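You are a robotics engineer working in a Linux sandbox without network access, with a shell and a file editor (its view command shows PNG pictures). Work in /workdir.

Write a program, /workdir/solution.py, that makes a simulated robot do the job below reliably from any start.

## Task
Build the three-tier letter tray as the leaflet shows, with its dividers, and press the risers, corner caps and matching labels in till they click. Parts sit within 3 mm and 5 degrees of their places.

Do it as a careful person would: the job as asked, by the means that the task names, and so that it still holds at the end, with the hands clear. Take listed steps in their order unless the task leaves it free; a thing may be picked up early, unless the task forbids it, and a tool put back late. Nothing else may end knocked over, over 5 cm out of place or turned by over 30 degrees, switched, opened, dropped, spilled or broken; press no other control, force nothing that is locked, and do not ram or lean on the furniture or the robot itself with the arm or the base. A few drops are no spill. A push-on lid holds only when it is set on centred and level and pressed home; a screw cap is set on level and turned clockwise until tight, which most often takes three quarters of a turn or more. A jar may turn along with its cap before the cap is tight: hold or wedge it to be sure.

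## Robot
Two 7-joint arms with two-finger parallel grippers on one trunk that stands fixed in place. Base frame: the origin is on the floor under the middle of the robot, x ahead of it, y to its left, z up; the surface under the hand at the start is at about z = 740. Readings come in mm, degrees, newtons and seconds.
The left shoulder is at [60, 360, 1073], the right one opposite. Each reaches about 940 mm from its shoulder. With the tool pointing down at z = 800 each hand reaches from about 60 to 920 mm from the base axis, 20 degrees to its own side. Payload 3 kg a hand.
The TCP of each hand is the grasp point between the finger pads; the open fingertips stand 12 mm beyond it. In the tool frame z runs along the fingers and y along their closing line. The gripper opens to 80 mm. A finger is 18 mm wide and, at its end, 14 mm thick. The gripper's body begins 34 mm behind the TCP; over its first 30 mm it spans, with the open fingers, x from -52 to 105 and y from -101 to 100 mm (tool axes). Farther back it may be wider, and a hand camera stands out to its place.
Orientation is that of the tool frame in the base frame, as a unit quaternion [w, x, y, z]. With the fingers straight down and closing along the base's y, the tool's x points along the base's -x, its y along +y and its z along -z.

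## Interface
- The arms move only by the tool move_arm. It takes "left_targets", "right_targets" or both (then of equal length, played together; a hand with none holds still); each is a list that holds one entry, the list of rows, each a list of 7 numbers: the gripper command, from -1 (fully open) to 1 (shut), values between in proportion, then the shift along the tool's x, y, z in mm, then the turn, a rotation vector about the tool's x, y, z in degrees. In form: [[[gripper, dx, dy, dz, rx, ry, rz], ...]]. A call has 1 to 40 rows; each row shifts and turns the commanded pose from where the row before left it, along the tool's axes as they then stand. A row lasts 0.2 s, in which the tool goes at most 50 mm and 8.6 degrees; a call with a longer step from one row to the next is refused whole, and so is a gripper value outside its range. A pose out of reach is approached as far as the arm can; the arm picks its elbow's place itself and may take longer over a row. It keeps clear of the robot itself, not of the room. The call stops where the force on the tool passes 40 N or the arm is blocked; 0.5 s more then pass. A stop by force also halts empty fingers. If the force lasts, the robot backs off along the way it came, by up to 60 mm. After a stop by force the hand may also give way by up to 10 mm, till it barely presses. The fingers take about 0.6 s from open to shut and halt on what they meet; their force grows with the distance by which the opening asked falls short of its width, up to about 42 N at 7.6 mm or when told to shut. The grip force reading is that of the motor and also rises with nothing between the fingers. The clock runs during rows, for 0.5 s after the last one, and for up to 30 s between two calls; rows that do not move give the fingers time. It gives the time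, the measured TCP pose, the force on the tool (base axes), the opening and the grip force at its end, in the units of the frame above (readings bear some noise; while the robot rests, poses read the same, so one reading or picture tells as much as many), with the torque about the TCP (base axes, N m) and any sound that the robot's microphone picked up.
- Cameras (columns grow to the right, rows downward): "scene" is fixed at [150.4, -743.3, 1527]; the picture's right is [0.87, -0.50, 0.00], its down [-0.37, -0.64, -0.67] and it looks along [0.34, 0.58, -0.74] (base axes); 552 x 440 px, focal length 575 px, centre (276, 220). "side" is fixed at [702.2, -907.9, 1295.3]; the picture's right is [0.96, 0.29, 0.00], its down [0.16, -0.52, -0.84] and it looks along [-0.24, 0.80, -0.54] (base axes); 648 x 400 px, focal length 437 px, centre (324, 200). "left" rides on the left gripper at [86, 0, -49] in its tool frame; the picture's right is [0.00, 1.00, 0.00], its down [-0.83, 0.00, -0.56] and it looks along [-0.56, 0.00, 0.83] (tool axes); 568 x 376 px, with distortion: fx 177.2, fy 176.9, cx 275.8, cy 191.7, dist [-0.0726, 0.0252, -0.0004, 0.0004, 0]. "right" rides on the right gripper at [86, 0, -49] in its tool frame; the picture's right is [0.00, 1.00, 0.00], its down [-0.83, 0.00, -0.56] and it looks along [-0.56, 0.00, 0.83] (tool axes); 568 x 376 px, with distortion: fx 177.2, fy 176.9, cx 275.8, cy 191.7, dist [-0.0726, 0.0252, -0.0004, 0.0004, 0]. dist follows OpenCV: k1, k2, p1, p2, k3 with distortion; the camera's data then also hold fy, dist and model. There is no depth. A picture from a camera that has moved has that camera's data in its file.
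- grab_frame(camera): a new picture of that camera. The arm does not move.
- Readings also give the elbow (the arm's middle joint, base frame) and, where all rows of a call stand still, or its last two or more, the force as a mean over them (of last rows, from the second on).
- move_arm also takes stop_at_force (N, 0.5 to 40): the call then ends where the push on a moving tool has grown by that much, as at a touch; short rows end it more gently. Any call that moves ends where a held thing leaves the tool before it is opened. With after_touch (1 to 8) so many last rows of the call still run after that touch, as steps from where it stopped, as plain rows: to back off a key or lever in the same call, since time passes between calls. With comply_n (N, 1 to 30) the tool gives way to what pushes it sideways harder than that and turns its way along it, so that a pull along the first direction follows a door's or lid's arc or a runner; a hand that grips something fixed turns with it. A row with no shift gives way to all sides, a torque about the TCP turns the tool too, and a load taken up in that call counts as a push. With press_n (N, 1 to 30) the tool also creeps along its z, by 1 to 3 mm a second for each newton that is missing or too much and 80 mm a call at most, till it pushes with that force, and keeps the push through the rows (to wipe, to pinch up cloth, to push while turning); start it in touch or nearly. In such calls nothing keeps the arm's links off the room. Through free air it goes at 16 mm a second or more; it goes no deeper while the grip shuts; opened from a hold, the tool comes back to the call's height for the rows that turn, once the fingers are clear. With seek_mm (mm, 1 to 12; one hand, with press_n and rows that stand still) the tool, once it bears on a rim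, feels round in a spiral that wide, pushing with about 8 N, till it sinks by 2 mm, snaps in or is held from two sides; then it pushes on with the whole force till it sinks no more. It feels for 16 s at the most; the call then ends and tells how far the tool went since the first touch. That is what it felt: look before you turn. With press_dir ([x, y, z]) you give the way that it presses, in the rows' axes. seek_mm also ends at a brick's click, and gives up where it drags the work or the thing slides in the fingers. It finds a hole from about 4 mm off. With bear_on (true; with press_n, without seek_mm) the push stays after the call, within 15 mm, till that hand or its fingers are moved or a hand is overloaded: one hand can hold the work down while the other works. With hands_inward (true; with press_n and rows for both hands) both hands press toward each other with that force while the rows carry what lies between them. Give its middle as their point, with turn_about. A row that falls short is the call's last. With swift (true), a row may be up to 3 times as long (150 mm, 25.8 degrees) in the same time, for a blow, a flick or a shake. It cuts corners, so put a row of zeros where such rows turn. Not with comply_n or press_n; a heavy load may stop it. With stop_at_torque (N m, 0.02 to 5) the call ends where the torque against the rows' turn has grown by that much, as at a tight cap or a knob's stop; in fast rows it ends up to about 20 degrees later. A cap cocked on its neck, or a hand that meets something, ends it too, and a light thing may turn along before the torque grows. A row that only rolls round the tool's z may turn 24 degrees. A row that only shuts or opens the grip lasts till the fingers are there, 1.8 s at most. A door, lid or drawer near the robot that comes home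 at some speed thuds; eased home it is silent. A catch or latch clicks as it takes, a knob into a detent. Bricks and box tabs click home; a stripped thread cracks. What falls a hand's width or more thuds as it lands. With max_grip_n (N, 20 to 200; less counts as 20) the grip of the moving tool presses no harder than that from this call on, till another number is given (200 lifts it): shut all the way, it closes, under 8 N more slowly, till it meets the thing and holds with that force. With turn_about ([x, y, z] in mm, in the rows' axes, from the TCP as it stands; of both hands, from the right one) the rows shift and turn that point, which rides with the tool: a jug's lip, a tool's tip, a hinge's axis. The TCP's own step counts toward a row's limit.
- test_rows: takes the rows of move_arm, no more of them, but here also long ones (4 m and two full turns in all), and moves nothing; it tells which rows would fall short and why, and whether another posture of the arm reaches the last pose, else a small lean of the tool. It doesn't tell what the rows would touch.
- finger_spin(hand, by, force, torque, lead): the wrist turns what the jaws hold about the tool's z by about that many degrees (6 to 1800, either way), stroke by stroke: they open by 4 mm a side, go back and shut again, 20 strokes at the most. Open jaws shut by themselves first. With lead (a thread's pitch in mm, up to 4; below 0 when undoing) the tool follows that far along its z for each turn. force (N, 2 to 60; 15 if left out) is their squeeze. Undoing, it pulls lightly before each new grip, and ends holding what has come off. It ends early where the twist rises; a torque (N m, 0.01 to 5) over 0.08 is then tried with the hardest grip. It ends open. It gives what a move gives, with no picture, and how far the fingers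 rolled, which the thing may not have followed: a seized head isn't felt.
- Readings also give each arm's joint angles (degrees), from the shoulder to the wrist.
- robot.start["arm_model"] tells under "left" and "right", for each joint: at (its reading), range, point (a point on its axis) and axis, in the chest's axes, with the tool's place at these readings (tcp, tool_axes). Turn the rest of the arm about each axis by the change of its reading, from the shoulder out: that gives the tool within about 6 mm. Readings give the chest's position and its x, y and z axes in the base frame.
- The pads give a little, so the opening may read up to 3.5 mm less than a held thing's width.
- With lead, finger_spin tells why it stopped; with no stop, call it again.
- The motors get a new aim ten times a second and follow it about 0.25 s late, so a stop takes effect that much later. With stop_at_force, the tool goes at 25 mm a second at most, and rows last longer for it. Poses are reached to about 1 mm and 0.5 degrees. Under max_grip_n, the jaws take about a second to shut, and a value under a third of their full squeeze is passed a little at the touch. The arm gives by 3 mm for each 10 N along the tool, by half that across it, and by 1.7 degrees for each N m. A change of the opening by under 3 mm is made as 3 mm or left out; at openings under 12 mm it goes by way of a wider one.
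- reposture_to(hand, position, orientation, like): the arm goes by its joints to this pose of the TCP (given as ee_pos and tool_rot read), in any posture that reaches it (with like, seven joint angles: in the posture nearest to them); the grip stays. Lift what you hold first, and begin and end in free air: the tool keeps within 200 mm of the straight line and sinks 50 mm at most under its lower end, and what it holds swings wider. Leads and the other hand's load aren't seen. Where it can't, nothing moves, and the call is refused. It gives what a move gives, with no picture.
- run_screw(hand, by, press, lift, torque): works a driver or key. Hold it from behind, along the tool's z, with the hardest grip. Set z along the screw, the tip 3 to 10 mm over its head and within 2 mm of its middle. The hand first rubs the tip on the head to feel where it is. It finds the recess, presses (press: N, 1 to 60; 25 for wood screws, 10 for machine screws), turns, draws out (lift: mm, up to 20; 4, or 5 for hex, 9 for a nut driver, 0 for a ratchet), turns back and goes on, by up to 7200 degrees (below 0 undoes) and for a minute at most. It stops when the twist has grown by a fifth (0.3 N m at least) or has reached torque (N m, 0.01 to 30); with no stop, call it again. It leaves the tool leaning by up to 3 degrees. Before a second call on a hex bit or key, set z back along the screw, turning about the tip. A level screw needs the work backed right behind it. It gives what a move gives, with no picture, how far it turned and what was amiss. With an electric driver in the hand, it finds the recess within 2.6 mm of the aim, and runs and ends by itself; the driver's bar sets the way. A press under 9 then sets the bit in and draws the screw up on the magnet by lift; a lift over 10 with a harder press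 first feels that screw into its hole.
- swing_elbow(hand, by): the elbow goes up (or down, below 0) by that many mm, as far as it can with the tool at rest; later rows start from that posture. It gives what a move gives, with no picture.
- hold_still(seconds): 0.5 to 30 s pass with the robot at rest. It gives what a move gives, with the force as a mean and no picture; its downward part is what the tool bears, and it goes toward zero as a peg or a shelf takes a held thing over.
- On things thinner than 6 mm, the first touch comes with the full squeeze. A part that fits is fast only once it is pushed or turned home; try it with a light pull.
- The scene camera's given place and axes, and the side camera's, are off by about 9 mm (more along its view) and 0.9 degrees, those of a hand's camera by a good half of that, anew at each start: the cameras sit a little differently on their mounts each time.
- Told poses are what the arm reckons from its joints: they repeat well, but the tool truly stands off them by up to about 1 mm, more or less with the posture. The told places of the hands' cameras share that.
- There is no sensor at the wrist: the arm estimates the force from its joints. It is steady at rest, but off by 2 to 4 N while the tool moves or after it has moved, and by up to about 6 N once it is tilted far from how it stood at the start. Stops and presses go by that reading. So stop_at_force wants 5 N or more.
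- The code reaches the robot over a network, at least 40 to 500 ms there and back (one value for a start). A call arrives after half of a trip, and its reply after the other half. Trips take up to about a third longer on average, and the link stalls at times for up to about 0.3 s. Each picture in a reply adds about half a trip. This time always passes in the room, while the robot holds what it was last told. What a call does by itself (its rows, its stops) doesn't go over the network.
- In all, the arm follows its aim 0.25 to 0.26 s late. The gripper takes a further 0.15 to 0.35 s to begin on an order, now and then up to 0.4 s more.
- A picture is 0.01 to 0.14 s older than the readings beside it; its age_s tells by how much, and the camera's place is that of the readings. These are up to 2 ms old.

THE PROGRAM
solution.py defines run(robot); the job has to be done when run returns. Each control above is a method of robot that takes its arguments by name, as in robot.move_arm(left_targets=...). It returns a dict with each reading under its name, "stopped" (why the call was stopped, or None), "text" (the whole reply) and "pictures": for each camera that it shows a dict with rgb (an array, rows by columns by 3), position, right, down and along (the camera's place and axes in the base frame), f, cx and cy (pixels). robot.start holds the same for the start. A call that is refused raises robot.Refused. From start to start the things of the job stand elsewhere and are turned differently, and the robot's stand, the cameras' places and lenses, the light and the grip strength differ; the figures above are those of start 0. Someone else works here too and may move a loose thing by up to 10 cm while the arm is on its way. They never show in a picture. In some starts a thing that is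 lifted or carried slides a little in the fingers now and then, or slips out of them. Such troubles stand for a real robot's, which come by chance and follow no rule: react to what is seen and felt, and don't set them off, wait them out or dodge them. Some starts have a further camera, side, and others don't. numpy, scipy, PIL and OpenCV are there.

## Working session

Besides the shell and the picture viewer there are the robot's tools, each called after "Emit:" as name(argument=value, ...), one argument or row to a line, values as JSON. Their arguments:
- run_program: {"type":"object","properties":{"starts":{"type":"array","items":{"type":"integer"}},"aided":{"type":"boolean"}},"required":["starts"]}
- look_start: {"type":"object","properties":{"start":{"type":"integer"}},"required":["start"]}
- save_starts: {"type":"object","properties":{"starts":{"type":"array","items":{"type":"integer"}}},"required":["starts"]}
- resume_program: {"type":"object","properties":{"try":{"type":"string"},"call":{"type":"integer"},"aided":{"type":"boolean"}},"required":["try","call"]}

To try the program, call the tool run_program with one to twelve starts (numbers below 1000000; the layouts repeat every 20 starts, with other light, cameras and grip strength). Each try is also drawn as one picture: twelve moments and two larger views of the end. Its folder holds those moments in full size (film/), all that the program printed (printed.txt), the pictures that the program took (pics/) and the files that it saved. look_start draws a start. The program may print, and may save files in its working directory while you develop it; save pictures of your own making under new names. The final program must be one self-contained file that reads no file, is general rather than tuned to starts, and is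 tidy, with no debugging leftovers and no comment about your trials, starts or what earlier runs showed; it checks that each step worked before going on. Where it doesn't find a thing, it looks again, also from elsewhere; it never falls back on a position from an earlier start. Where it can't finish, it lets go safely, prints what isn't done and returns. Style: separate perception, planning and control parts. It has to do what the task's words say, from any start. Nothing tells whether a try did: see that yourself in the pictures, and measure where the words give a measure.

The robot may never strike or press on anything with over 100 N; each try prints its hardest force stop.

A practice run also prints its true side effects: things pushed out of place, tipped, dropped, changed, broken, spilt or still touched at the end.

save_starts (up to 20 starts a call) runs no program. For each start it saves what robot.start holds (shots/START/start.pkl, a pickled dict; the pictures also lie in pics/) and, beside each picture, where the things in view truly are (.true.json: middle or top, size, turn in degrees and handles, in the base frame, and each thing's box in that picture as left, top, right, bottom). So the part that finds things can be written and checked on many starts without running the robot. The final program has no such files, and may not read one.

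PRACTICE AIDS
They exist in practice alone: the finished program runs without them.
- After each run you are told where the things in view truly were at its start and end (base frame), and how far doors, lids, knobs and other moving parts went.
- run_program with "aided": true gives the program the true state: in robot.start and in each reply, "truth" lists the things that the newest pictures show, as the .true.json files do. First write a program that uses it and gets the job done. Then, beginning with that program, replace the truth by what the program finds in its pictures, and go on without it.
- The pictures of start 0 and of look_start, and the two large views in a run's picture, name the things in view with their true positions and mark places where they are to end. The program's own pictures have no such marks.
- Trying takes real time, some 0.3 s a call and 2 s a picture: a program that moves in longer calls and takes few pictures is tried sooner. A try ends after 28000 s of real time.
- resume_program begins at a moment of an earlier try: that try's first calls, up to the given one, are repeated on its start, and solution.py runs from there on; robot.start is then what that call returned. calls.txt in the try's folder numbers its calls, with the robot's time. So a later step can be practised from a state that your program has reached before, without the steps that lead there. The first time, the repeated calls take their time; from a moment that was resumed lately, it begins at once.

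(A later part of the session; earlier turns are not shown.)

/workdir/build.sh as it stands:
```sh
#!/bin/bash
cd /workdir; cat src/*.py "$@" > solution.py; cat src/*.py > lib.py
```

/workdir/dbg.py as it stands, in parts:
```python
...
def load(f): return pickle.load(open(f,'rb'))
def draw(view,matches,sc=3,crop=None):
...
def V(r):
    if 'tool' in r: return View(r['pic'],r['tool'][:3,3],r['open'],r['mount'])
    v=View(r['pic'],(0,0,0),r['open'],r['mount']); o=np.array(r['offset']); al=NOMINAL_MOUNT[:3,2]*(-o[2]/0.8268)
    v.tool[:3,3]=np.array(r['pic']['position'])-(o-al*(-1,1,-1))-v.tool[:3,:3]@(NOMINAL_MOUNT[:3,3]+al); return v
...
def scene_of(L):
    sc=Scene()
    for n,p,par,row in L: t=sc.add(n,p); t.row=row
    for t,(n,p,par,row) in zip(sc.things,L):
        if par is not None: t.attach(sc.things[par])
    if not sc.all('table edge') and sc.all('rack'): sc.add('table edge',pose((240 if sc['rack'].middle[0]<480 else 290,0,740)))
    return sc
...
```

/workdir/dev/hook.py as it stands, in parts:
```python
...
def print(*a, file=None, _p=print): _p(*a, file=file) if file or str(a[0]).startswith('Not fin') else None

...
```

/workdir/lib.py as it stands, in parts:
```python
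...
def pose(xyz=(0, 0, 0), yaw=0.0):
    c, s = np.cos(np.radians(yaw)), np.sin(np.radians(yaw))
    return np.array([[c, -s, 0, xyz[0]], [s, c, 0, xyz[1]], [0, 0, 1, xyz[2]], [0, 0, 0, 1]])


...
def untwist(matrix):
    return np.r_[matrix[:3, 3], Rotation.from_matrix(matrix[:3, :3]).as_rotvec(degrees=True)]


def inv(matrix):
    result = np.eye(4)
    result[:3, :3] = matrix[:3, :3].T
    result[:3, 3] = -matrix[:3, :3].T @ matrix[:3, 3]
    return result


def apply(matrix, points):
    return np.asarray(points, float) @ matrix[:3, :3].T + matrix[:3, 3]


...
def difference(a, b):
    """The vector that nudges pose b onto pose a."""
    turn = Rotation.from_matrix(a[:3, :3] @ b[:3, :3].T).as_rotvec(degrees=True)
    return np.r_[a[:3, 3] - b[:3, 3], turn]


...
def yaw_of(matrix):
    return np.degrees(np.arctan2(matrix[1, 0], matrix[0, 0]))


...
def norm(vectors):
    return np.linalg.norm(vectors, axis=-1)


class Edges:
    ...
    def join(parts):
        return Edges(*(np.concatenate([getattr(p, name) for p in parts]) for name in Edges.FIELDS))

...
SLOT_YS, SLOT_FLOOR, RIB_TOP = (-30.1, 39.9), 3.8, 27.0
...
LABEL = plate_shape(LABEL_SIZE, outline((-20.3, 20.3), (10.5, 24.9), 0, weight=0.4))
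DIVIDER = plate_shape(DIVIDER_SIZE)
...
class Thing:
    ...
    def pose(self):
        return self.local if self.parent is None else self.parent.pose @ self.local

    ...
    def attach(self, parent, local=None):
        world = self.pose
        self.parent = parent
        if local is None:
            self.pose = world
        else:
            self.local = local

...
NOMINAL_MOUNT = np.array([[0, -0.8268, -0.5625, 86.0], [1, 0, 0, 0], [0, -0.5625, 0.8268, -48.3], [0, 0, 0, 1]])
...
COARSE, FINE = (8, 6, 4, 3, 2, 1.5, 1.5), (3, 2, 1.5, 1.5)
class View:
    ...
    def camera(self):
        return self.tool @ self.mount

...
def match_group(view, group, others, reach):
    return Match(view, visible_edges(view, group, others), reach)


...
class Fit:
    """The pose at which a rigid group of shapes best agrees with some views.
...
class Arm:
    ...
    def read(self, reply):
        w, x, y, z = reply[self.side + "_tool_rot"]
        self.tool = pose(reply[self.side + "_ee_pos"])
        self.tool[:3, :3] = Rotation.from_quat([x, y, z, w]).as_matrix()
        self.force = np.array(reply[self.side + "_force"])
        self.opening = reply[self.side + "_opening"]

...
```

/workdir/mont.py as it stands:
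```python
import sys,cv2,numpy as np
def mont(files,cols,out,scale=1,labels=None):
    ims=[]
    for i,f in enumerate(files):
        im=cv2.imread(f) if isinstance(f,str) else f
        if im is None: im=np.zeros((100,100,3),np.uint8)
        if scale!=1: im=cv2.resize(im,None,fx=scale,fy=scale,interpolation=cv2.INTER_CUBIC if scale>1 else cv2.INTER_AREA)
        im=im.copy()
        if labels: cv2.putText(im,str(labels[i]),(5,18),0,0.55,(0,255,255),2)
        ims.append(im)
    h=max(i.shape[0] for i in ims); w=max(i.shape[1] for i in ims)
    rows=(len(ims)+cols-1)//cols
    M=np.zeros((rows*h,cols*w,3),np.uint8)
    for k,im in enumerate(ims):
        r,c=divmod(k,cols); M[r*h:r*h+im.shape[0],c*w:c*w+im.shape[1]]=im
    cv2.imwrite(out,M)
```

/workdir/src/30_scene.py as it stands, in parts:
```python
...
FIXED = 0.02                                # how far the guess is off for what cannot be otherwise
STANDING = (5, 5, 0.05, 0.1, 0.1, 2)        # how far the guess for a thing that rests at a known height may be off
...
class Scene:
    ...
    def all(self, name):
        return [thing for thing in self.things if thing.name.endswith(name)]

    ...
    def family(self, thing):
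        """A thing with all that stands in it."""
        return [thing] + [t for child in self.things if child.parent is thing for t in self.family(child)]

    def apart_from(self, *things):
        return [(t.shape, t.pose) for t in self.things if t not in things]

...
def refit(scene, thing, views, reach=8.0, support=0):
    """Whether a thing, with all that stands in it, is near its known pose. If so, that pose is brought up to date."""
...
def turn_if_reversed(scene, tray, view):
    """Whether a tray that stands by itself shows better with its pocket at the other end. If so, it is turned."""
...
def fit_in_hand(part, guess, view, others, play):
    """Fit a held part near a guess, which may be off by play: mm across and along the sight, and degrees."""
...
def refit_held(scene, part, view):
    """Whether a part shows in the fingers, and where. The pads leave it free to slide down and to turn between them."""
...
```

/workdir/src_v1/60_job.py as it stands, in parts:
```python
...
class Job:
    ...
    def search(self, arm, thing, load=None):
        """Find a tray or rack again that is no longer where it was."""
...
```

```bash
cd /workdir && cat > t92.py <<'E'
from dbg import *
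import sys
d='runs/034_start463'; ims=[]
for c in (695,):
    r=load(f'{d}/v{c:04d}.pkl'); sc=scene_of(r['scene']); v=V(r); t=sc['cream tray']
    print([x for x in r['truth'] if 'cream letter' in str(x)])
    refit(sc,t,[v],5); print(t.pose[:3,3],yaw_of(t.pose), t.middle)
    fam=sc.family(t)
    m=match_group(v,[(x.shape,x.pose) for x in fam],sc.apart_from(*fam),1.5)
    ims.append(draw(v,[m],3))
cv2.imwrite('v/a.png',ims[0])
import re
for l in open(d+'/log.txt'):
    if 'refit cream' in l: print(l.split()[0],l.split()[-2:],end=' ')
E
python t92.py
```

```text
[{'name': 'cream letter tray', 'centre': [523.0, -19.0, 901.0], 'size': [194.0, 232.0, 30.0], 'yaw': -95.0, 'tilt': 0, 'foot_top_z': [886.0, 916.0]}]
[528.6 -18.2 886. ] -95.11258241442454 [522.95 -17.69 901.  ]
[428] ['0.82', '408'] [462] ['0.85', '373'] [473] ['0.70', '367'] [488] ['0.85', '288'] [504] ['0.83', '428'] [519] ['0.70', '322'] [535] ['0.69', '413'] [549] ['0.79', '407'] [563] ['0.77', '441'] [576] ['0.51', '277'] [592] ['0.50', '291'] [605] ['0.78', '673'] [621] ['0.72', '881'] [642] ['0.61', '1482'] [663] ['0.54', '709'] [677] ['0.56', '723'] [686] ['0.54', '706'] [695] ['0.55', '707'] [708] ['0.55', '709'] [722] ['0.54', '703'] [736] ['0.52', '672'] [750] ['0.55', '692'] [759] ['0.55', '672'] [773] ['0.50', '607'] [787] ['0.51', '616'] [800] ['0.50', '599'] [810] ['0.59', '1964'] [814] ['0.53', '618'] [824] ['0.51', '596'] [838] ['0.54', '613'] [889] ['0.67', '851'] [903] ['0.65', '1146'] 
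```

View /workdir/v/a.png

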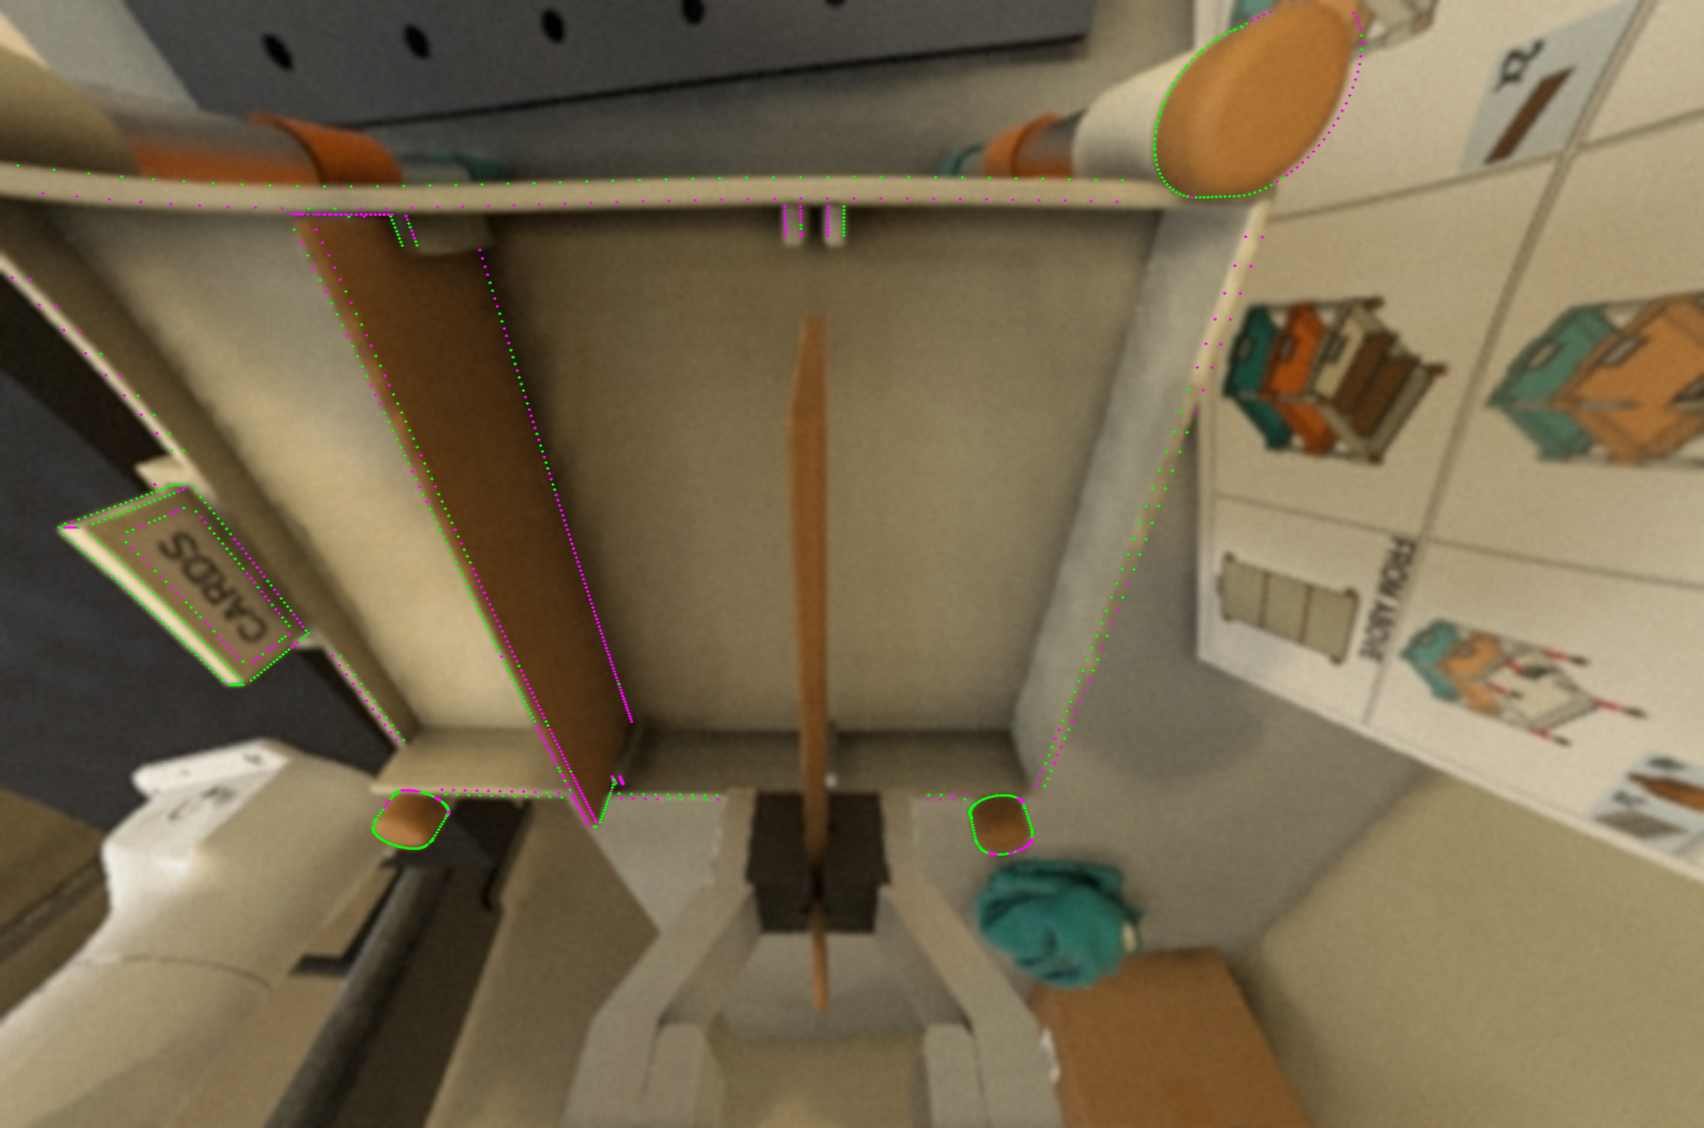

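```bash
cd /workdir && cat > t93.py <<'E'
from dbg import *
import glob,re,sys
from multiprocessing import Pool
def job(d):
    out=[]
    log=open(d+'/log.txt').read()
    for blk in log.split('PICK ')[1:]:
        if not blk.startswith('divider') or 'HANDOVER' in blk: continue
        m=re.search(r'\[(\d+)\]\s+held divider.*\n\[\1\]\s+refit cream',blk)
        T=[float(x.split()[2]) for x in re.findall(r'touch \[.*?\] -> \[(.*?)\] lean \d+ \w+ yaw \S*\.\d',blk)]
        if not m or not T: continue
        c=int(m[1]); r=load(f'{d}/v{c:04d}.pkl'); sc=scene_of(r['scene']); v=V(r); t=sc['cream tray']
        part=min(sc.all('divider'),key=lambda p:norm(p.middle-v.tool[:3,3]))
        class A: pose=v.tool
        part.attach(A); refit_held(sc,part,v)
        fit,where=fit_in_hand(part,part.pose,v,sc.apart_from(part),(1,1,1,FIXED,1.5,FIXED))
        e=inv(v.tool)@where; e0=inv(v.tool)@part.pose
        ends=[apply(e,(s*77,0,0)) for s in (-1,1)]; ends.sort(key=lambda p:-p[0])
        fit2,where2=fit_in_hand(part,part.pose,v,sc.apart_from(part),(1,1,1,0.5,1.5,0.5))
        e=inv(v.tool)@where2; ends2=[apply(e,(s*77,0,0)) for s in (-1,1)]; ends2.sort(key=lambda p:-p[0])
        refit(sc,t,[v],5); fam=sc.family(t); frame=pose(t.pose[:3,3])
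        f=Fit([(x.shape,inv(frame)@x.pose) for x in fam],frame,[v],(2,2,2,.1,.1,1),FINE,sc.apart_from(*fam))
        out.append(f"{d[5:]} {c} {r['side'][0]} dy {ends[0][1]:5.2f} | {ends2[0][1]:5.2f} {ends2[1][1]:5.2f} traydz {(v.tool[:3,:3].T@(f.pose-frame)[:3,3])} {f.score:.2f} T {T[:5]}")
    return out
if __name__=='__main__':
    ds=sorted(glob.glob('runs/03[234]_*'))
    R=sum(Pool(2).map(job,ds),[])
    print('\n'.join(R))
E
OMP_NUM_THREADS=1 python t93.py | sed 's/_start/_/'
```

```text
032_400 551 l dy -0.08 | -0.35  0.10 traydz [ 0.05 -0.    0.17] 0.78 T [0.46]
032_400 575 r dy -0.15 | -0.10 -0.18 traydz [-0.05  0.24  0.66] 0.75 T [-0.29]
032_402 611 l dy -0.08 | -0.08 -0.05 traydz [0.15 0.01 0.59] 0.88 T [-0.4]
032_402 640 r dy -0.23 | -0.27 -0.14 traydz [0.02 0.06 0.32] 0.82 T [-0.73]
032_404 655 r dy  0.04 |  0.18 -0.03 traydz [0.02 0.06 0.26] 0.76 T [24.37]
032_404 688 l dy  0.09 |  0.07 -0.07 traydz [ 0.11 -0.08  0.58] 0.75 T [-0.99]
032_406 878 l dy -0.16 | -0.30  1.08 traydz [-0.1   0.   -0.48] 0.78 T [0.39]
032_406 905 r dy -0.11 | -0.17 -0.27 traydz [0.02 0.06 0.33] 0.78 T [22.2]
032_407 534 l dy  0.07 |  0.27  0.63 traydz [ 0.   -0.    0.01] 0.82 T [-0.47]
032_407 561 r dy  0.12 |  0.22 -0.13 traydz [0.05 0.07 0.35] 0.72 T [-1.13]
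032_409 604 r dy  0.12 |  0.21 -0.28 traydz [-0.02  0.   -0.1 ] 0.80 T [-0.59]
032_409 638 l dy -0.14 |  0.05  0.48 traydz [ 0.04 -0.06  0.28] 0.83 T [-0.04]
032_411 548 r dy  0.07 |  0.01  0.13 traydz [0.08 0.   0.37] 0.83 T [-0.12]
032_411 574 l dy  0.02 | -0.22 -0.17 traydz [ 0.03 -0.04  0.36] 0.82 T [-1.11]
032_413 555 l dy  0.02 |  0.02  0.10 traydz [0.03 0.   0.13] 0.80 T [0.07]
032_413 585 r dy  0.07 | -0.07 -0.68 traydz [ 0.01 -0.13 -0.36] 0.82 T [-0.73]
032_414 590 r dy -0.16 |  0.05  0.04 traydz [-0.02 -0.   -0.11] 0.81 T [-0.17]
032_414 616 l dy -0.11 | -0.26 -0.02 traydz [ 0.01 -0.01  0.01] 0.67 T [-0.15]
032_416 528 r dy  0.12 | -0.02  0.08 traydz [-0.   -0.   -0.02] 0.78 T [0.55]
032_416 561 l dy -0.08 |  0.09  0.36 traydz [ 0.02 -0.04  0.26] 0.75 T [1.05]
032_417 583 l dy -0.10 | -0.15 -0.01 traydz [0.06 0.02 0.35] 0.85 T [0.34]
032_417 611 r dy -0.10 | -0.36 -0.43 traydz [ 0.05 -0.03  0.21] 0.72 T [-2.2]
032_419 599 l dy -0.07 | -0.10 -0.02 traydz [0.01 0.   0.12] 0.83 T [-0.83]
032_419 623 r dy  0.14 |  0.12 -0.19 traydz [-0.    0.   -0.02] 0.78 T [0.16]
033_421 619 l dy -0.21 | -0.25  0.09 traydz [ 0.03 -0.01  0.15] 0.85 T [0.74]
033_421 647 r dy -0.09 |  0.09  0.24 traydz [ 0.   -0.17 -0.51] 0.80 T [24.36]
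033_425 567 r dy -0.06 |  0.24  0.62 traydz [-0.04 -0.05 -0.33] 0.67 T [0.37]
033_425 594 l dy  0.08 | -0.40 -0.41 traydz [-0.01  0.01 -0.04] 0.78 T [-0.99]
033_428 696 l dy -0.02 | -0.55 -0.49 traydz [-0.03 -0.01 -0.14] 0.74 T [0.44]
033_428 722 r dy -0.04 | -0.21 -0.19 traydz [0.   0.01 0.04] 0.75 T [-0.03]
033_430 595 l dy -0.14 |  0.01  0.22 traydz [0.08 0.   0.52] 0.79 T [-0.12]
033_430 621 r dy  0.00 |  0.09  0.31 traydz [-0.02  0.42  1.05] 0.82 T [21.57]
033_432 553 l dy  0.16 | -0.65 -0.69 traydz [0.06 0.   0.3 ] 0.84 T [-0.48]
033_432 582 r dy -0.09 | -0.08 -0.66 traydz [-0.   -0.05 -0.16] 0.81 T [22.67, 23.66, 4.21]
033_435 1116 l dy -0.03 | -0.03  0.13 traydz [0.23 0.02 0.85] 0.79 T [-1.55]
033_435 1140 r dy  0.00 | -0.07  0.50 traydz [0.06 0.16 0.79] 0.79 T [-0.59]
033_438 566 l dy -0.03 | -0.13  0.11 traydz [ 0.06 -0.01  0.31] 0.74 T [-0.26]
033_438 595 r dy -0.02 | -0.20 -0.54 traydz [-0.    0.01  0.02] 0.76 T [-0.26]
033_444 559 r dy -0.05 |  0.01 -0.22 traydz [0.01 0.   0.09] 0.80 T [-0.12]
033_444 588 l dy  0.01 | -0.14 -0.40 traydz [-0.   -0.   -0.02] 0.82 T [24.55, 23.89]
033_446 674 l dy  0.10 | -0.02  0.01 traydz [-0.02  0.01 -0.12] 0.82 T [0.17]
033_446 702 r dy  0.10 |  0.49  0.40 traydz [-0.01  0.09  0.31] 0.79 T [23.01, 21.86, -0.23]
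033_452 557 l dy -0.07 | -0.09 -0.15 traydz [-0.02 -0.   -0.1 ] 0.79 T [-1.34]
033_452 587 r dy  0.00 |  0.06  0.49 traydz [0.15 0.13 0.67] 0.82 T [23.1, 5.54]
033_455 632 l dy  0.05 | -0.40 -0.33 traydz [0.03 0.   0.13] 0.78 T [-0.88]
033_455 661 r dy  0.21 | -0.50 -0.69 traydz [0.07 0.04 0.18] 0.78 T [18.73, 20.6, 19.49, 24.28, 18.55]
034_423 801 l dy  0.01 | -0.29 -0.21 traydz [ 0.06 -0.02  0.21] 0.76 T [22.44, 22.54, -0.58, 0.0, 0.0]
034_423 863 r dy  0.07 |  0.04  0.39 traydz [-0.    0.03  0.1 ] 0.81 T [21.83, 1.06, 0.0, 0.0]
034_452 597 l dy -0.10 | -0.11 -0.04 traydz [-0.04  0.   -0.22] 0.78 T [-0.67, 0.0, 0.0]
034_460 547 l dy -0.17 | -0.16  0.29 traydz [ 0.07 -0.01  0.26] 0.70 T [-0.12, 0.0, 0.0]
034_460 582 r dy  0.12 |  0.02 -0.37 traydz [-0.   -0.07 -0.21] 0.80 T [-1.16, 0.0, 0.0]
034_462 598 l dy -0.06 | -0.09  0.01 traydz [ 0.   -0.    0.01] 0.81 T [-0.26, 0.0, 0.0]
034_462 637 r dy -0.12 | -0.05  0.12 traydz [-0.   -0.01 -0.05] 0.70 T [2.3, 0.0, 0.0]
034_463 605 r dy -0.01 |  0.02 -0.22 traydz [0.01 0.01 0.08] 0.78 T [2.6, 0.0, 0.0]
034_463 663 l dy -0.13 | -0.24  0.27 traydz [ 0.03 -0.05  0.24] 0.55 T [23.53, 17.7, 21.0, 20.71, 20.71]
034_464 567 r dy  0.01 | -0.10 -0.09 traydz [-0.04 -0.   -0.27] 0.84 T [0.6, 0.0, 0.0]
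034_464 607 l dy -0.01 |  0.06 -0.20 traydz [ 0.15 -0.13  0.83] 0.82 T [0.63, 0.0, 0.0]
034_465 564 r dy -0.01 | -0.13 -0.30 traydz [-0.05 -0.01 -0.3 ] 0.77 T [-0.01, 0.0, 0.0]
034_465 600 l dy  0.12 | -0.14  0.13 traydz [-0.02  0.   -0.07] 0.63 T [0.13, 0.0, 0.0]
034_466 598 l dy  0.00 |  0.08  0.13 traydz [-0.06  0.   -0.25] 0.76 T [-0.2, 0.0, 0.0]
034_466 632 r dy -0.04 | -0.23 -0.03 traydz [-0.01 -0.06 -0.21] 0.79 T [1.42, 0.0, 0.0]
034_467 597 l dy -0.09 | -0.08  0.11 traydz [0.07 0.01 0.36] 0.80 T [-0.69, 0.0, 0.0]
034_467 633 r dy -0.04 |  0.03 -0.11 traydz [0.02 0.06 0.23] 0.82 T [0.18, 0.0, 0.0]
034_468 744 l dy -0.11 | -0.00  0.27 traydz [-0.06  0.   -0.25] 0.76 T [0.85, 0.0, 0.0]
034_469 591 r dy  0.00 |  0.02 -0.03 traydz [0.01 0.   0.03] 0.80 T [0.28, 0.0, 0.0]
034_469 630 l dy -0.12 | -0.19  0.19 traydz [ 0.01 -0.03  0.09] 0.75 T [-0.18, 0.0, 0.0]
```

```bash
cd /workdir && cat > t94.py <<'E'
from dbg import *
d='runs/034_start463'
for c in (576,592,605,663,695,889):
    r=load(f'{d}/v{c:04d}.pkl'); sc=scene_of(r['scene']); v=V(r); t=sc['cream tray']
    refit(sc,t,[v],5); fam=sc.family(t); frame=pose(t.pose[:3,3]); oth=sc.apart_from(*fam)
    print(c,r['side'],r['by'][-2:],untwist(v.mount@inv(NOMINAL_MOUNT)))
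    for nm,mem,o in (('all',fam,oth),('tray',[t],sc.apart_from(t))):
      for sp in (STANDING,(3,3,3,2,2,2)):
        f=Fit([(x.shape,inv(frame)@x.pose) for x in mem],frame,[v],sp,(3,3,2,2,1.5,1.5),o)
        mv=f.pose@inv(frame)
        print('  ',nm,difference(f.pose,frame),round(f.score,2),'slots',[ (inv(t.pose)@mv@t.pose@pose((s*75,39.9,27)))[:3,3]-(s*75,39.9,27) for s in (-1,1)])
E
python t94.py
```

```text
576 left ['look_at_seat', 'look'] [ 3.17  1.58  6.   -0.02  0.15 -0.13]
   all [-0.12  0.08 -0.03  0.01 -0.12  0.12] 0.52 slots [array([-0.14, -0.35,  0.08]), array([-0.14, -0.03,  0.03])]
   all [ 0.07 -0.23 -0.86 -0.55 -0.01 -0.07] 0.55 slots [array([ 0.01,  0.15, -1.54]), array([ 0.  , -0.03, -0.1 ])]
   tray [-0.21  0.19 -0.    0.01 -0.    0.02] 0.72 slots [array([-0.17, -0.26,  0.02]), array([-0.17, -0.2 , -0.02])]
   tray [-0.72  1.04  0.69  0.72  0.18  0.29] 0.78 slots [array([-0.83, -1.07,  1.44]), array([-0.85, -0.32, -0.4 ])]
592 left ['insert', 'look'] [ 3.17  1.58  6.   -0.02  0.15 -0.13]
   all [-0.61 -0.06 -0.02  0.18 -0.01  0.13] 0.48 slots [array([ 0.11, -0.77,  0.21]), array([ 0.11, -0.43, -0.27])]
   all [-0.69  0.18  0.21  0.49 -0.05  0.26] 0.5 slots [array([-0.07, -1.05,  0.86]), array([-0.07, -0.36, -0.44])]
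   tray [-0.66  0.59 -0.   -0.   -0.   -0.19] 0.63 slots [array([-0.4 , -0.46,  0.  ]), array([-0.4 , -0.96,  0.  ])]
   tray [-1.15  1.09 -0.05 -0.59  0.47 -0.61] 0.49 slots [array([-0.84, -0.25, -1.17]), array([-0.86, -1.84,  0.49])]
605 right ['look_at_seat', 'look'] [ 1.72  2.77 12.65 -0.09  0.1   0.42]
   all [-0.   -0.   -0.04 -0.04 -0.09 -0.  ] 0.78 slots [array([-0.01, -0.05, -0.02]), array([-0.01, -0.05,  0.07])]
   all [-0.02 -0.01 -0.08 -0.07 -0.09  0.  ] 0.79 slots [array([-0.01, -0.07, -0.09]), array([-0.01, -0.07,  0.06])]
   tray [-0.24  0.14 -0.01  0.02  0.09  0.02] 0.9 slots [array([-0.13, -0.24, -0.06]), array([-0.13, -0.18, -0.09])]
   tray [-0.26  0.09 -0.14 -0.06  0.18  0.02] 0.95 slots [array([-0.12, -0.22, -0.36]), array([-0.12, -0.15, -0.15])]
663 left ['look_at_seat', 'look'] [ 3.17  1.58  6.   -0.02  0.15 -0.13]
   all [-0.    0.   -0.1   0.04  0.22  0.  ] 0.54 slots [array([ 0.  ,  0.1 , -0.23]), array([ 0.  ,  0.1 , -0.28])]
   all [-0.04  0.04 -0.28  0.1   0.3  -0.  ] 0.55 slots [array([ 0. ,  0.1, -0.4]), array([ 0.  ,  0.09, -0.6 ])]
   tray [-0.49 -0.05 -0.01 -0.    0.06  0.01] 0.7 slots [array([ 0.08, -0.47, -0.06]), array([ 0.08, -0.45, -0.04])]
   tray [-0.46 -0.02 -0.17  0.07  0.12  0.02] 0.69 slots [array([ 0.07, -0.42, -0.18]), array([ 0.07, -0.37, -0.33])]
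695 left ['look_at_seat', 'look'] [ 3.17  1.58  6.   -0.02  0.15 -0.13]
   all [ 0.   -0.   -0.08 -0.02  0.16  0.  ] 0.55 slots [array([-0.01,  0.08, -0.23]), array([-0.01,  0.08, -0.15])]
   all [-0.01  0.04 -0.21  0.07  0.22 -0.01] 0.54 slots [array([-0.02,  0.1 , -0.3 ]), array([-0.02,  0.08, -0.43])]
   tray [-0.3  -0.24 -0.   -0.    0.06 -0.04] 0.44 slots [array([ 0.29, -0.2 , -0.05]), array([ 0.29, -0.3 , -0.03])]
   tray [-0.35 -0.13 -0.1   0.23  0.22 -0.03] 0.43 slots [array([ 0.28, -0.18,  0.  ]), array([ 0.28, -0.26, -0.54])]
889 right ['look_at_seat', 'look'] [ 1.72  2.77 12.65 -0.09  0.1   0.42]
   all [ 0.   -0.09  0.29 -0.01  0.19 -0.04] 0.66 slots [array([0.1 , 0.16, 0.11]), array([0.1 , 0.04, 0.2 ])]
   all [ 0.38 -0.14  0.87 -0.02  0.01 -0.06] 0.7 slots [array([0.13, 0.47, 0.84]), array([0.13, 0.32, 0.9 ])]
   tray [ 0.3  -0.13  0.05 -0.14  0.12 -0.06] 0.66 slots [array([ 0.07,  0.43, -0.22]), array([0.07, 0.28, 0.17])]
   tray [ 0.24  0.    0.68  0.03  0.25 -0.07] 0.85 slots [array([0.03, 0.45, 0.51]), array([0.03, 0.27, 0.49])]
```

```bash
cd /workdir && cat > t95.py <<'E'
from dbg import *
import glob,re,sys
from multiprocessing import Pool
def job(d):
    out=[]
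    log=open(d+'/log.txt').read()
    for blk in log.split('PICK ')[1:]:
        if not blk.startswith('divider') or 'HANDOVER' in blk: continue
        m=re.search(r'\[(\d+)\]\s+held divider.*\n\[\1\]\s+refit cream',blk)
        T=[float(x.split()[2]) for x in re.findall(r'touch \[.*?\] -> \[(.*?)\] lean \d+ \w+ yaw \S*\.\d',blk)]
        if not m or not T: continue
        c=int(m[1]); r=load(f'{d}/v{c:04d}.pkl'); sc=scene_of(r['scene']); v=V(r); t=sc['cream tray']
        part=min(sc.all('divider'),key=lambda p:norm(p.middle-v.tool[:3,3]))
        class A: pose=v.tool
        part.attach(A); refit_held(sc,part,v)
        refit(sc,t,[v],5); fam=sc.family(t); frame=pose(t.pose[:3,3])
        y=apply(inv(t.pose),part.middle)[1]; sy=min(SLOT_YS,key=lambda s:abs(s-y))
        s=''
        near=np.sign(apply(inv(t.pose),v.camera[:3,3])[0])
        for mem in ([x for x in fam if x.shape not in (DIVIDER,LABEL)],[t]):
            f=Fit([(x.shape,inv(frame)@x.pose) for x in mem],frame,[v],STANDING,FINE,sc.apart_from(*mem))
            mv=f.pose@inv(frame)
            e=[(inv(t.pose)@mv@t.pose@pose((k*near*75,sy,27)))[:3,3]-(k*near*75,sy,27) for k in (1,-1)]
            s+=f' | dx {e[0][0]*near:5.2f} dy {e[0][1]:5.2f} {e[1][1]:5.2f} s {f.score:.2f}'
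        n=sum(x.shape is DIVIDER for x in fam)
        out.append((n,T[0]>12,f"{d[6:8]}{d[14:]} {n} {sy:3.0f} {r['side'][0]}{s} T {T[0]:.0f}"))
    return out
if __name__=='__main__':
    ds=sorted(glob.glob('runs/03[234]_*'))
    R=sum(Pool(2).map(job,ds),[])
    print('\n'.join(r[2] for r in sorted(R) if r[0] or r[1]))
E
OMP_NUM_THREADS=1 python t95.py
```

```text
32404 0 -30 r | dx -0.10 dy  0.01 -0.03 s 0.77 | dx -0.18 dy  0.13  0.23 s 0.78 T 24
34423 0 -30 l | dx  0.04 dy -0.06 -0.08 s 0.78 | dx -0.05 dy -0.17 -0.03 s 0.81 T 22
32400 1  40 r | dx -0.14 dy -0.26 -0.39 s 0.67 | dx -0.17 dy -0.31 -0.10 s 0.53 T -0
32402 1  40 r | dx -0.08 dy -0.02 -0.00 s 0.81 | dx -0.15 dy -0.02 -0.02 s 0.83 T -1
32404 1  40 l | dx  0.00 dy  0.03 -0.04 s 0.76 | dx -0.05 dy  0.07 -0.12 s 0.75 T -1
32407 1  40 r | dx -0.09 dy -0.26 -0.17 s 0.75 | dx -0.18 dy -0.37 -0.47 s 0.78 T -1
32409 1  40 l | dx -0.10 dy -0.09 -0.07 s 0.90 | dx -0.13 dy -0.09 -0.09 s 0.86 T -0
32411 1  40 l | dx -0.03 dy -0.11 -0.18 s 0.89 | dx -0.02 dy -0.14 -0.02 s 0.89 T -1
32413 1  40 r | dx  0.00 dy  0.25  0.30 s 0.86 | dx  0.02 dy  0.21  0.38 s 0.88 T -1
32414 1  40 l | dx  0.07 dy -0.13 -0.12 s 0.80 | dx -0.04 dy -0.10 -0.07 s 0.88 T -0
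32416 1  40 l | dx -0.07 dy -0.03 -0.06 s 0.87 | dx -0.02 dy -0.15  0.01 s 0.81 T 1
32417 1  40 r | dx -0.20 dy -0.09 -0.24 s 0.85 | dx -0.14 dy  0.07  0.01 s 0.75 T -2
32419 1  40 r | dx -0.08 dy  0.11  0.13 s 0.84 | dx -0.09 dy  0.20  0.38 s 0.84 T 0
33425 1  40 l | dx -0.05 dy  0.01  0.07 s 0.91 | dx -0.06 dy -0.05  0.01 s 0.87 T -1
33428 1  40 r | dx -0.17 dy -0.08 -0.10 s 0.80 | dx -0.21 dy -0.30 -0.46 s 0.84 T -0
33435 1  40 r | dx -0.03 dy -0.20 -0.32 s 0.76 | dx -0.31 dy -0.26 -0.58 s 0.78 T -1
33438 1  40 r | dx -0.03 dy  0.08  0.07 s 0.82 | dx -0.04 dy  0.15  0.33 s 0.81 T -0
34460 1  40 r | dx -0.01 dy  0.14  0.19 s 0.87 | dx  0.10 dy -0.05  0.22 s 0.88 T -1
34462 1  40 r | dx -0.05 dy -0.02  0.11 s 0.76 | dx -0.15 dy -0.22 -0.24 s 0.78 T 2
34464 1  40 l | dx  0.02 dy -0.25 -0.22 s 0.76 | dx -0.03 dy -0.18 -0.25 s 0.78 T 1
34465 1  40 l | dx -0.07 dy -0.07 -0.04 s 0.75 | dx -0.16 dy -0.28 -0.48 s 0.77 T 0
34466 1  40 r | dx -0.03 dy  0.10  0.10 s 0.86 | dx -0.06 dy -0.01  0.15 s 0.89 T 1
34467 1  40 r | dx -0.09 dy -0.00 -0.06 s 0.85 | dx -0.25 dy -0.16 -0.09 s 0.78 T 0
34469 1  40 l | dx -0.08 dy  0.08  0.13 s 0.89 | dx -0.03 dy -0.10 -0.04 s 0.86 T -0
32406 1  40 r | dx -0.08 dy -0.04 -0.07 s 0.77 | dx -0.21 dy -0.06 -0.16 s 0.74 T 22
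33421 1  40 r | dx  0.04 dy  0.20  0.32 s 0.74 | dx  0.05 dy -0.16  0.06 s 0.83 T 24
33430 1  40 r | dx -0.17 dy -0.35 -0.53 s 0.72 | dx -0.26 dy -0.36 -0.50 s 0.61 T 22
33432 1  40 r | dx  0.03 dy  0.06  0.13 s 0.81 | dx  0.02 dy -0.00  0.05 s 0.88 T 23
33444 1  40 l | dx -0.21 dy  0.03  0.01 s 0.92 | dx -0.25 dy -0.02 -0.04 s 0.82 T 25
33446 1  40 r | dx -0.07 dy -0.00 -0.06 s 0.82 | dx -0.15 dy -0.03  0.11 s 0.81 T 23
33452 1  40 r | dx -0.03 dy -0.26 -0.40 s 0.90 | dx -0.19 dy -0.33 -0.37 s 0.89 T 23
33455 1  40 r | dx  0.01 dy -0.14 -0.13 s 0.83 | dx -0.02 dy -0.33 -0.23 s 0.90 T 19
34423 1  40 r | dx -0.14 dy -0.06 -0.12 s 0.82 | dx -0.07 dy -0.26 -0.12 s 0.85 T 22
34463 1  40 l | dx -0.06 dy -0.02  0.03 s 0.64 | dx -0.08 dy -0.47 -0.45 s 0.70 T 24
```

```bash
cd /workdir && cat src/50_control.py; cat > t96.py <<'E'
import re,glob,numpy as np
R=[]
for d in sorted(glob.glob('runs/03[1234]_*')):
    for blk in open(d+'/log.txt').read().split('PICK ')[1:]:
        if blk.startswith('divider'):
            for k,m in enumerate(re.finditer(r'touch \[(.*?)\] -> \[(.*?)\] lean (\d+) \w+ yaw (\S*\.\d+) (\S+)',blk)):
                a=[float(x) for x in m[1].split()]; b=[float(x) for x in m[2].split()]
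                R.append((k,*a[:2],float(m[4]),b[2]>12,int(m[3])))
R=np.array(R); F=R[R[:,0]==0]
print(len(F),F[:,4].mean())
for f in (0,1): print(f,F[F[:,4]==f][:,1:4].mean(0).round(2),np.sqrt((F[F[:,4]==f][:,1:4]**2).mean(0)).round(2))
print(F[F[:,4]==1][:,1:].round(2))
E
python t96.py
```

```text
# ========================================================================= control

GIVE = 0.3                  # mm that the arm gives for each newton


class Arm:
    """One arm with its gripper and camera. Every move is reckoned from where the tool was last measured."""

    def __init__(self, body, side, start):
        self.body, self.side = body, side
        self.read(start)
        self.asked_opening = self.opening
        self.mount = NOMINAL_MOUNT
        self.hold = None
        self.level = None           # how the tool is turned when what it holds would rest on a table
        self.clicked = False

    @property
    def pose(self):
        """What the hand holds has the arm for its parent."""
        return self.tool

    def read(self, reply):
        w, x, y, z = reply[self.side + "_tool_rot"]
        self.tool = pose(reply[self.side + "_ee_pos"])
        self.tool[:3, :3] = Rotation.from_quat([x, y, z, w]).as_matrix()
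        self.force = np.array(reply[self.side + "_force"])
        self.opening = reply[self.side + "_opening"]

    def _rows(self, poses):
        command = float(np.clip(1 - self.asked_opening / 40, -1, 1))
        return [[command, *map(float, untwist(inv(a) @ b))] for a, b in zip([self.tool] + poses, poses)]

    def _play(self, poses, **options):
        """Send the poses as rows; give whether a force cut them short."""
        rows = self._rows(poses)
        for first in range(0, len(rows), 40):
            reply = self.body.call("move_arm", **{self.side + "_targets": [rows[first:first + 40]]}, **options)
            self.clicked |= any(sound in (reply.get("heard") or "") for sound in ("snap", "click"))
            if "left the tool" in (reply["stopped"] or ""):
                raise Trouble("the part slipped out of the fingers")
            if "out of reach" in reply["text"]:
                raise OutOfReach(f"the {self.side} arm fell short")
            if reply["stopped"]:
                return True
        return False

    def can_follow(self, stops):
        rows = self._rows(between(self.side, [self.tool, *stops], 200.0, 40.0))
        return "fall short" not in self.body.call("test_rows", **{self.side + "_targets": [rows[:40]]})["text"]

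    def move(self, *stops, step=45.0, **options):
        """Go through free air."""
        poses = between(self.side, [self.tool, *stops], step)
        if self._play(poses + poses[-1:], **options):
            self.body.bumps += not options
            raise Trouble(f"the {self.side} hand met something")

    def reposture(self, goal, like):
        x, y, z, w = Rotation.from_matrix(goal[:3, :3]).as_quat()
        self.body.call("reposture_to", hand=self.side, position=goal[:3, 3].tolist(), orientation=[w, x, y, z], like=like)

    def settle_at(self, goal, tolerance):
        """Come to a pose in small steps, each of which makes up for what the last one fell short."""
        self.move(short_of(goal, 4), step=5.0, stop_at_force=10)
        unloaded = self.force
        for distance in (2.5, 1.5, 0.7, 0, 0.7, 0, 0.7, 0):
            self.move(short_of(goal, distance))
            if (self.force - unloaded) @ way_out(goal) > 8:
                return self.ease_off()
            if distance < 1 and norm(difference(goal, self.tool)[:2]) < tolerance:
                break

    def touch(self, depth):
        """Creep down by at most depth; give whether something stopped the tool."""
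        return self._play(between(self.side, [self.tool, raised(self.tool, -depth)], 1.0), stop_at_force=5.0)

    def press(self, force):
        """Push straight down and ease off again."""
        self._play([self.tool] * 10, press_n=force, press_dir=(-self.tool[2, :3]).tolist())
        self.ease_off()

    def ease_off(self, more=0.0):
        self._play([raised(self.tool, 0.9 * GIVE * max(self.force[2], 0) + more)] * 2)

    def grip(self, opening):
        self.asked_opening = opening
        self._play([self.tool])

    def look(self):
        picture = self.body.call("grab_frame", camera=self.side)["pictures"][self.side]
        return View(picture, self.tool[:3, 3], self.opening, self.mount)


class Body:
    """Both arms, moved so that they keep clear of the scene and of each other."""

    def __init__(self, robot, scene):
        self.robot, self.scene = robot, scene
        self.arms = {side: Arm(self, side, robot.start) for side in SIDES}
        self.bumps = 0              # how often a hand has met something where there should have been free air

    def call(self, control, **arguments):
        try:
            reply = getattr(self.robot, control)(**arguments)
        except self.robot.Refused as refusal:
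            raise Trouble(f"{control} was refused: {refusal}") from refusal
        for arm in self.arms.values():
            if arm.side + "_ee_pos" in reply:
                arm.read(reply)
        return reply

    def load(self, arm):
        return next((thing for thing in self.scene.things if thing.parent is arm), None)

    def check_loads(self):
        """Note it if a hand has lost what it held. Till that is found, the hands keep higher than where it was."""
        for arm in self.arms.values():
            part = self.load(arm)
            if part and arm.opening < 0.4 * min(arm.hold.width, 7):
                part.attach(None)
                part.sure = False

    def obstacles(self, arm):
        return Obstacles([(thing.shape, thing.pose) for thing in self.scene.things if thing.root.parent is not arm])

    def travel(self, arm, goal):
        load = self.load(arm)
        arm.move(*self.obstacles(arm).route(arm.side, arm.tool, goal, max(arm.opening, arm.asked_opening),
                                            load and (load.shape, load.local)))

    def stand_aside(self, arm):
        """Leave the middle of the table. An empty hand goes back to its easiest posture; a load stays over the table."""
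        side = SIDES[arm.side]
        if self.load(arm):
            with contextlib.suppress(OutOfReach):
                self.travel(arm, shifted(arm.tool, (480, 400 * side, 1000) - arm.tool[:3, 3]))
            return
        rest = tool_pose((390, 610 * side, 1050), 35 * side)
        if norm(difference(rest, arm.tool)) > 10:
            clear = backed_off(arm.tool, 120 * (norm(lean(arm.tool)) > 30))
            with contextlib.suppress(OutOfReach):
                arm.move(clear, at_height(clear, max(1000, clear[2, 3])), rest)
            arm.reposture(rest, [-35, -20, 0, 143, 0, 57, 0])

    def free(self, side):
        """Get the other arm out of the way of this one."""
        self.stand_aside(self.arms[OPPOSITE[side]])
        return self.arms[side]

    def can_do(self, part, plan):
        """Whether the arms, standing aside, can follow a plan."""
        def over(tool):
            return at_height(tool, max(tool[2, 3] + 60, 950))

        arm, grasp, goal = self.arms[plan.side], part.pose @ plan.hold.tool, plan.goal @ plan.hold.tool
        if not arm.can_follow([at_height(grasp, arm.tool[2, 3]), grasp, over(grasp), over(goal), goal]):
            return False
        if plan.second is None:
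            return True
        taking = plan.goal @ plan.second.tool
        return self.arms[OPPOSITE[plan.side]].can_follow([backed_off(taking, 150), taking])
79 0.189873417721519
0 [-0.02 -0.    0.02] [0.26 0.3  0.22]
1 [-0.09 -0.01 -0.07] [0.32 0.32 0.25]
[[-0.65  0.38  0.07  1.    0.  ]
 [ 0.1   0.48  0.22  1.    2.  ]
 [-0.42  0.23  0.23  1.    0.  ]
 [-0.38 -0.37 -0.18  1.    1.  ]
 [-0.02  0.03 -0.05  1.    1.  ]
 [-0.19  0.1  -0.23  1.    1.  ]
 [-0.05  0.08 -0.32  1.    0.  ]
 [ 0.17  0.1  -0.44  1.    4.  ]
 [ 0.22  0.29 -0.41  1.    0.  ]
 [-0.27 -0.13 -0.11  1.    1.  ]
 [ 0.19 -0.33 -0.34  1.    0.  ]
 [ 0.59 -0.74  0.35  1.    2.  ]
 [-0.28 -0.39 -0.07  1.    2.  ]
 [-0.06 -0.02  0.14  1.    1.  ]
 [-0.29  0.19  0.02  1.    1.  ]]
```

```bash
cd /workdir && ./build.sh dev/hook.py && cat > t97.py <<'E'
from dbg import *
for d,c,name in (('runs/034_start461',311,'orange tray'),('runs/034_start461',164,'teal tray')):
    r=load(f'{d}/v{c:04d}.pkl'); sc=scene_of(r['scene']); v=V(r); t=sc[name]
    print(refit(sc,t,[v]),yaw_of(t.pose),turn_if_reversed(sc,t,v),yaw_of(t.pose),turn_if_reversed(sc,t,v))
E
python t97.py
```

```text
True 73.34319842293354 True -106.65680157706647 False
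True -90.07536257520266 False -90.07536257520266 False
```

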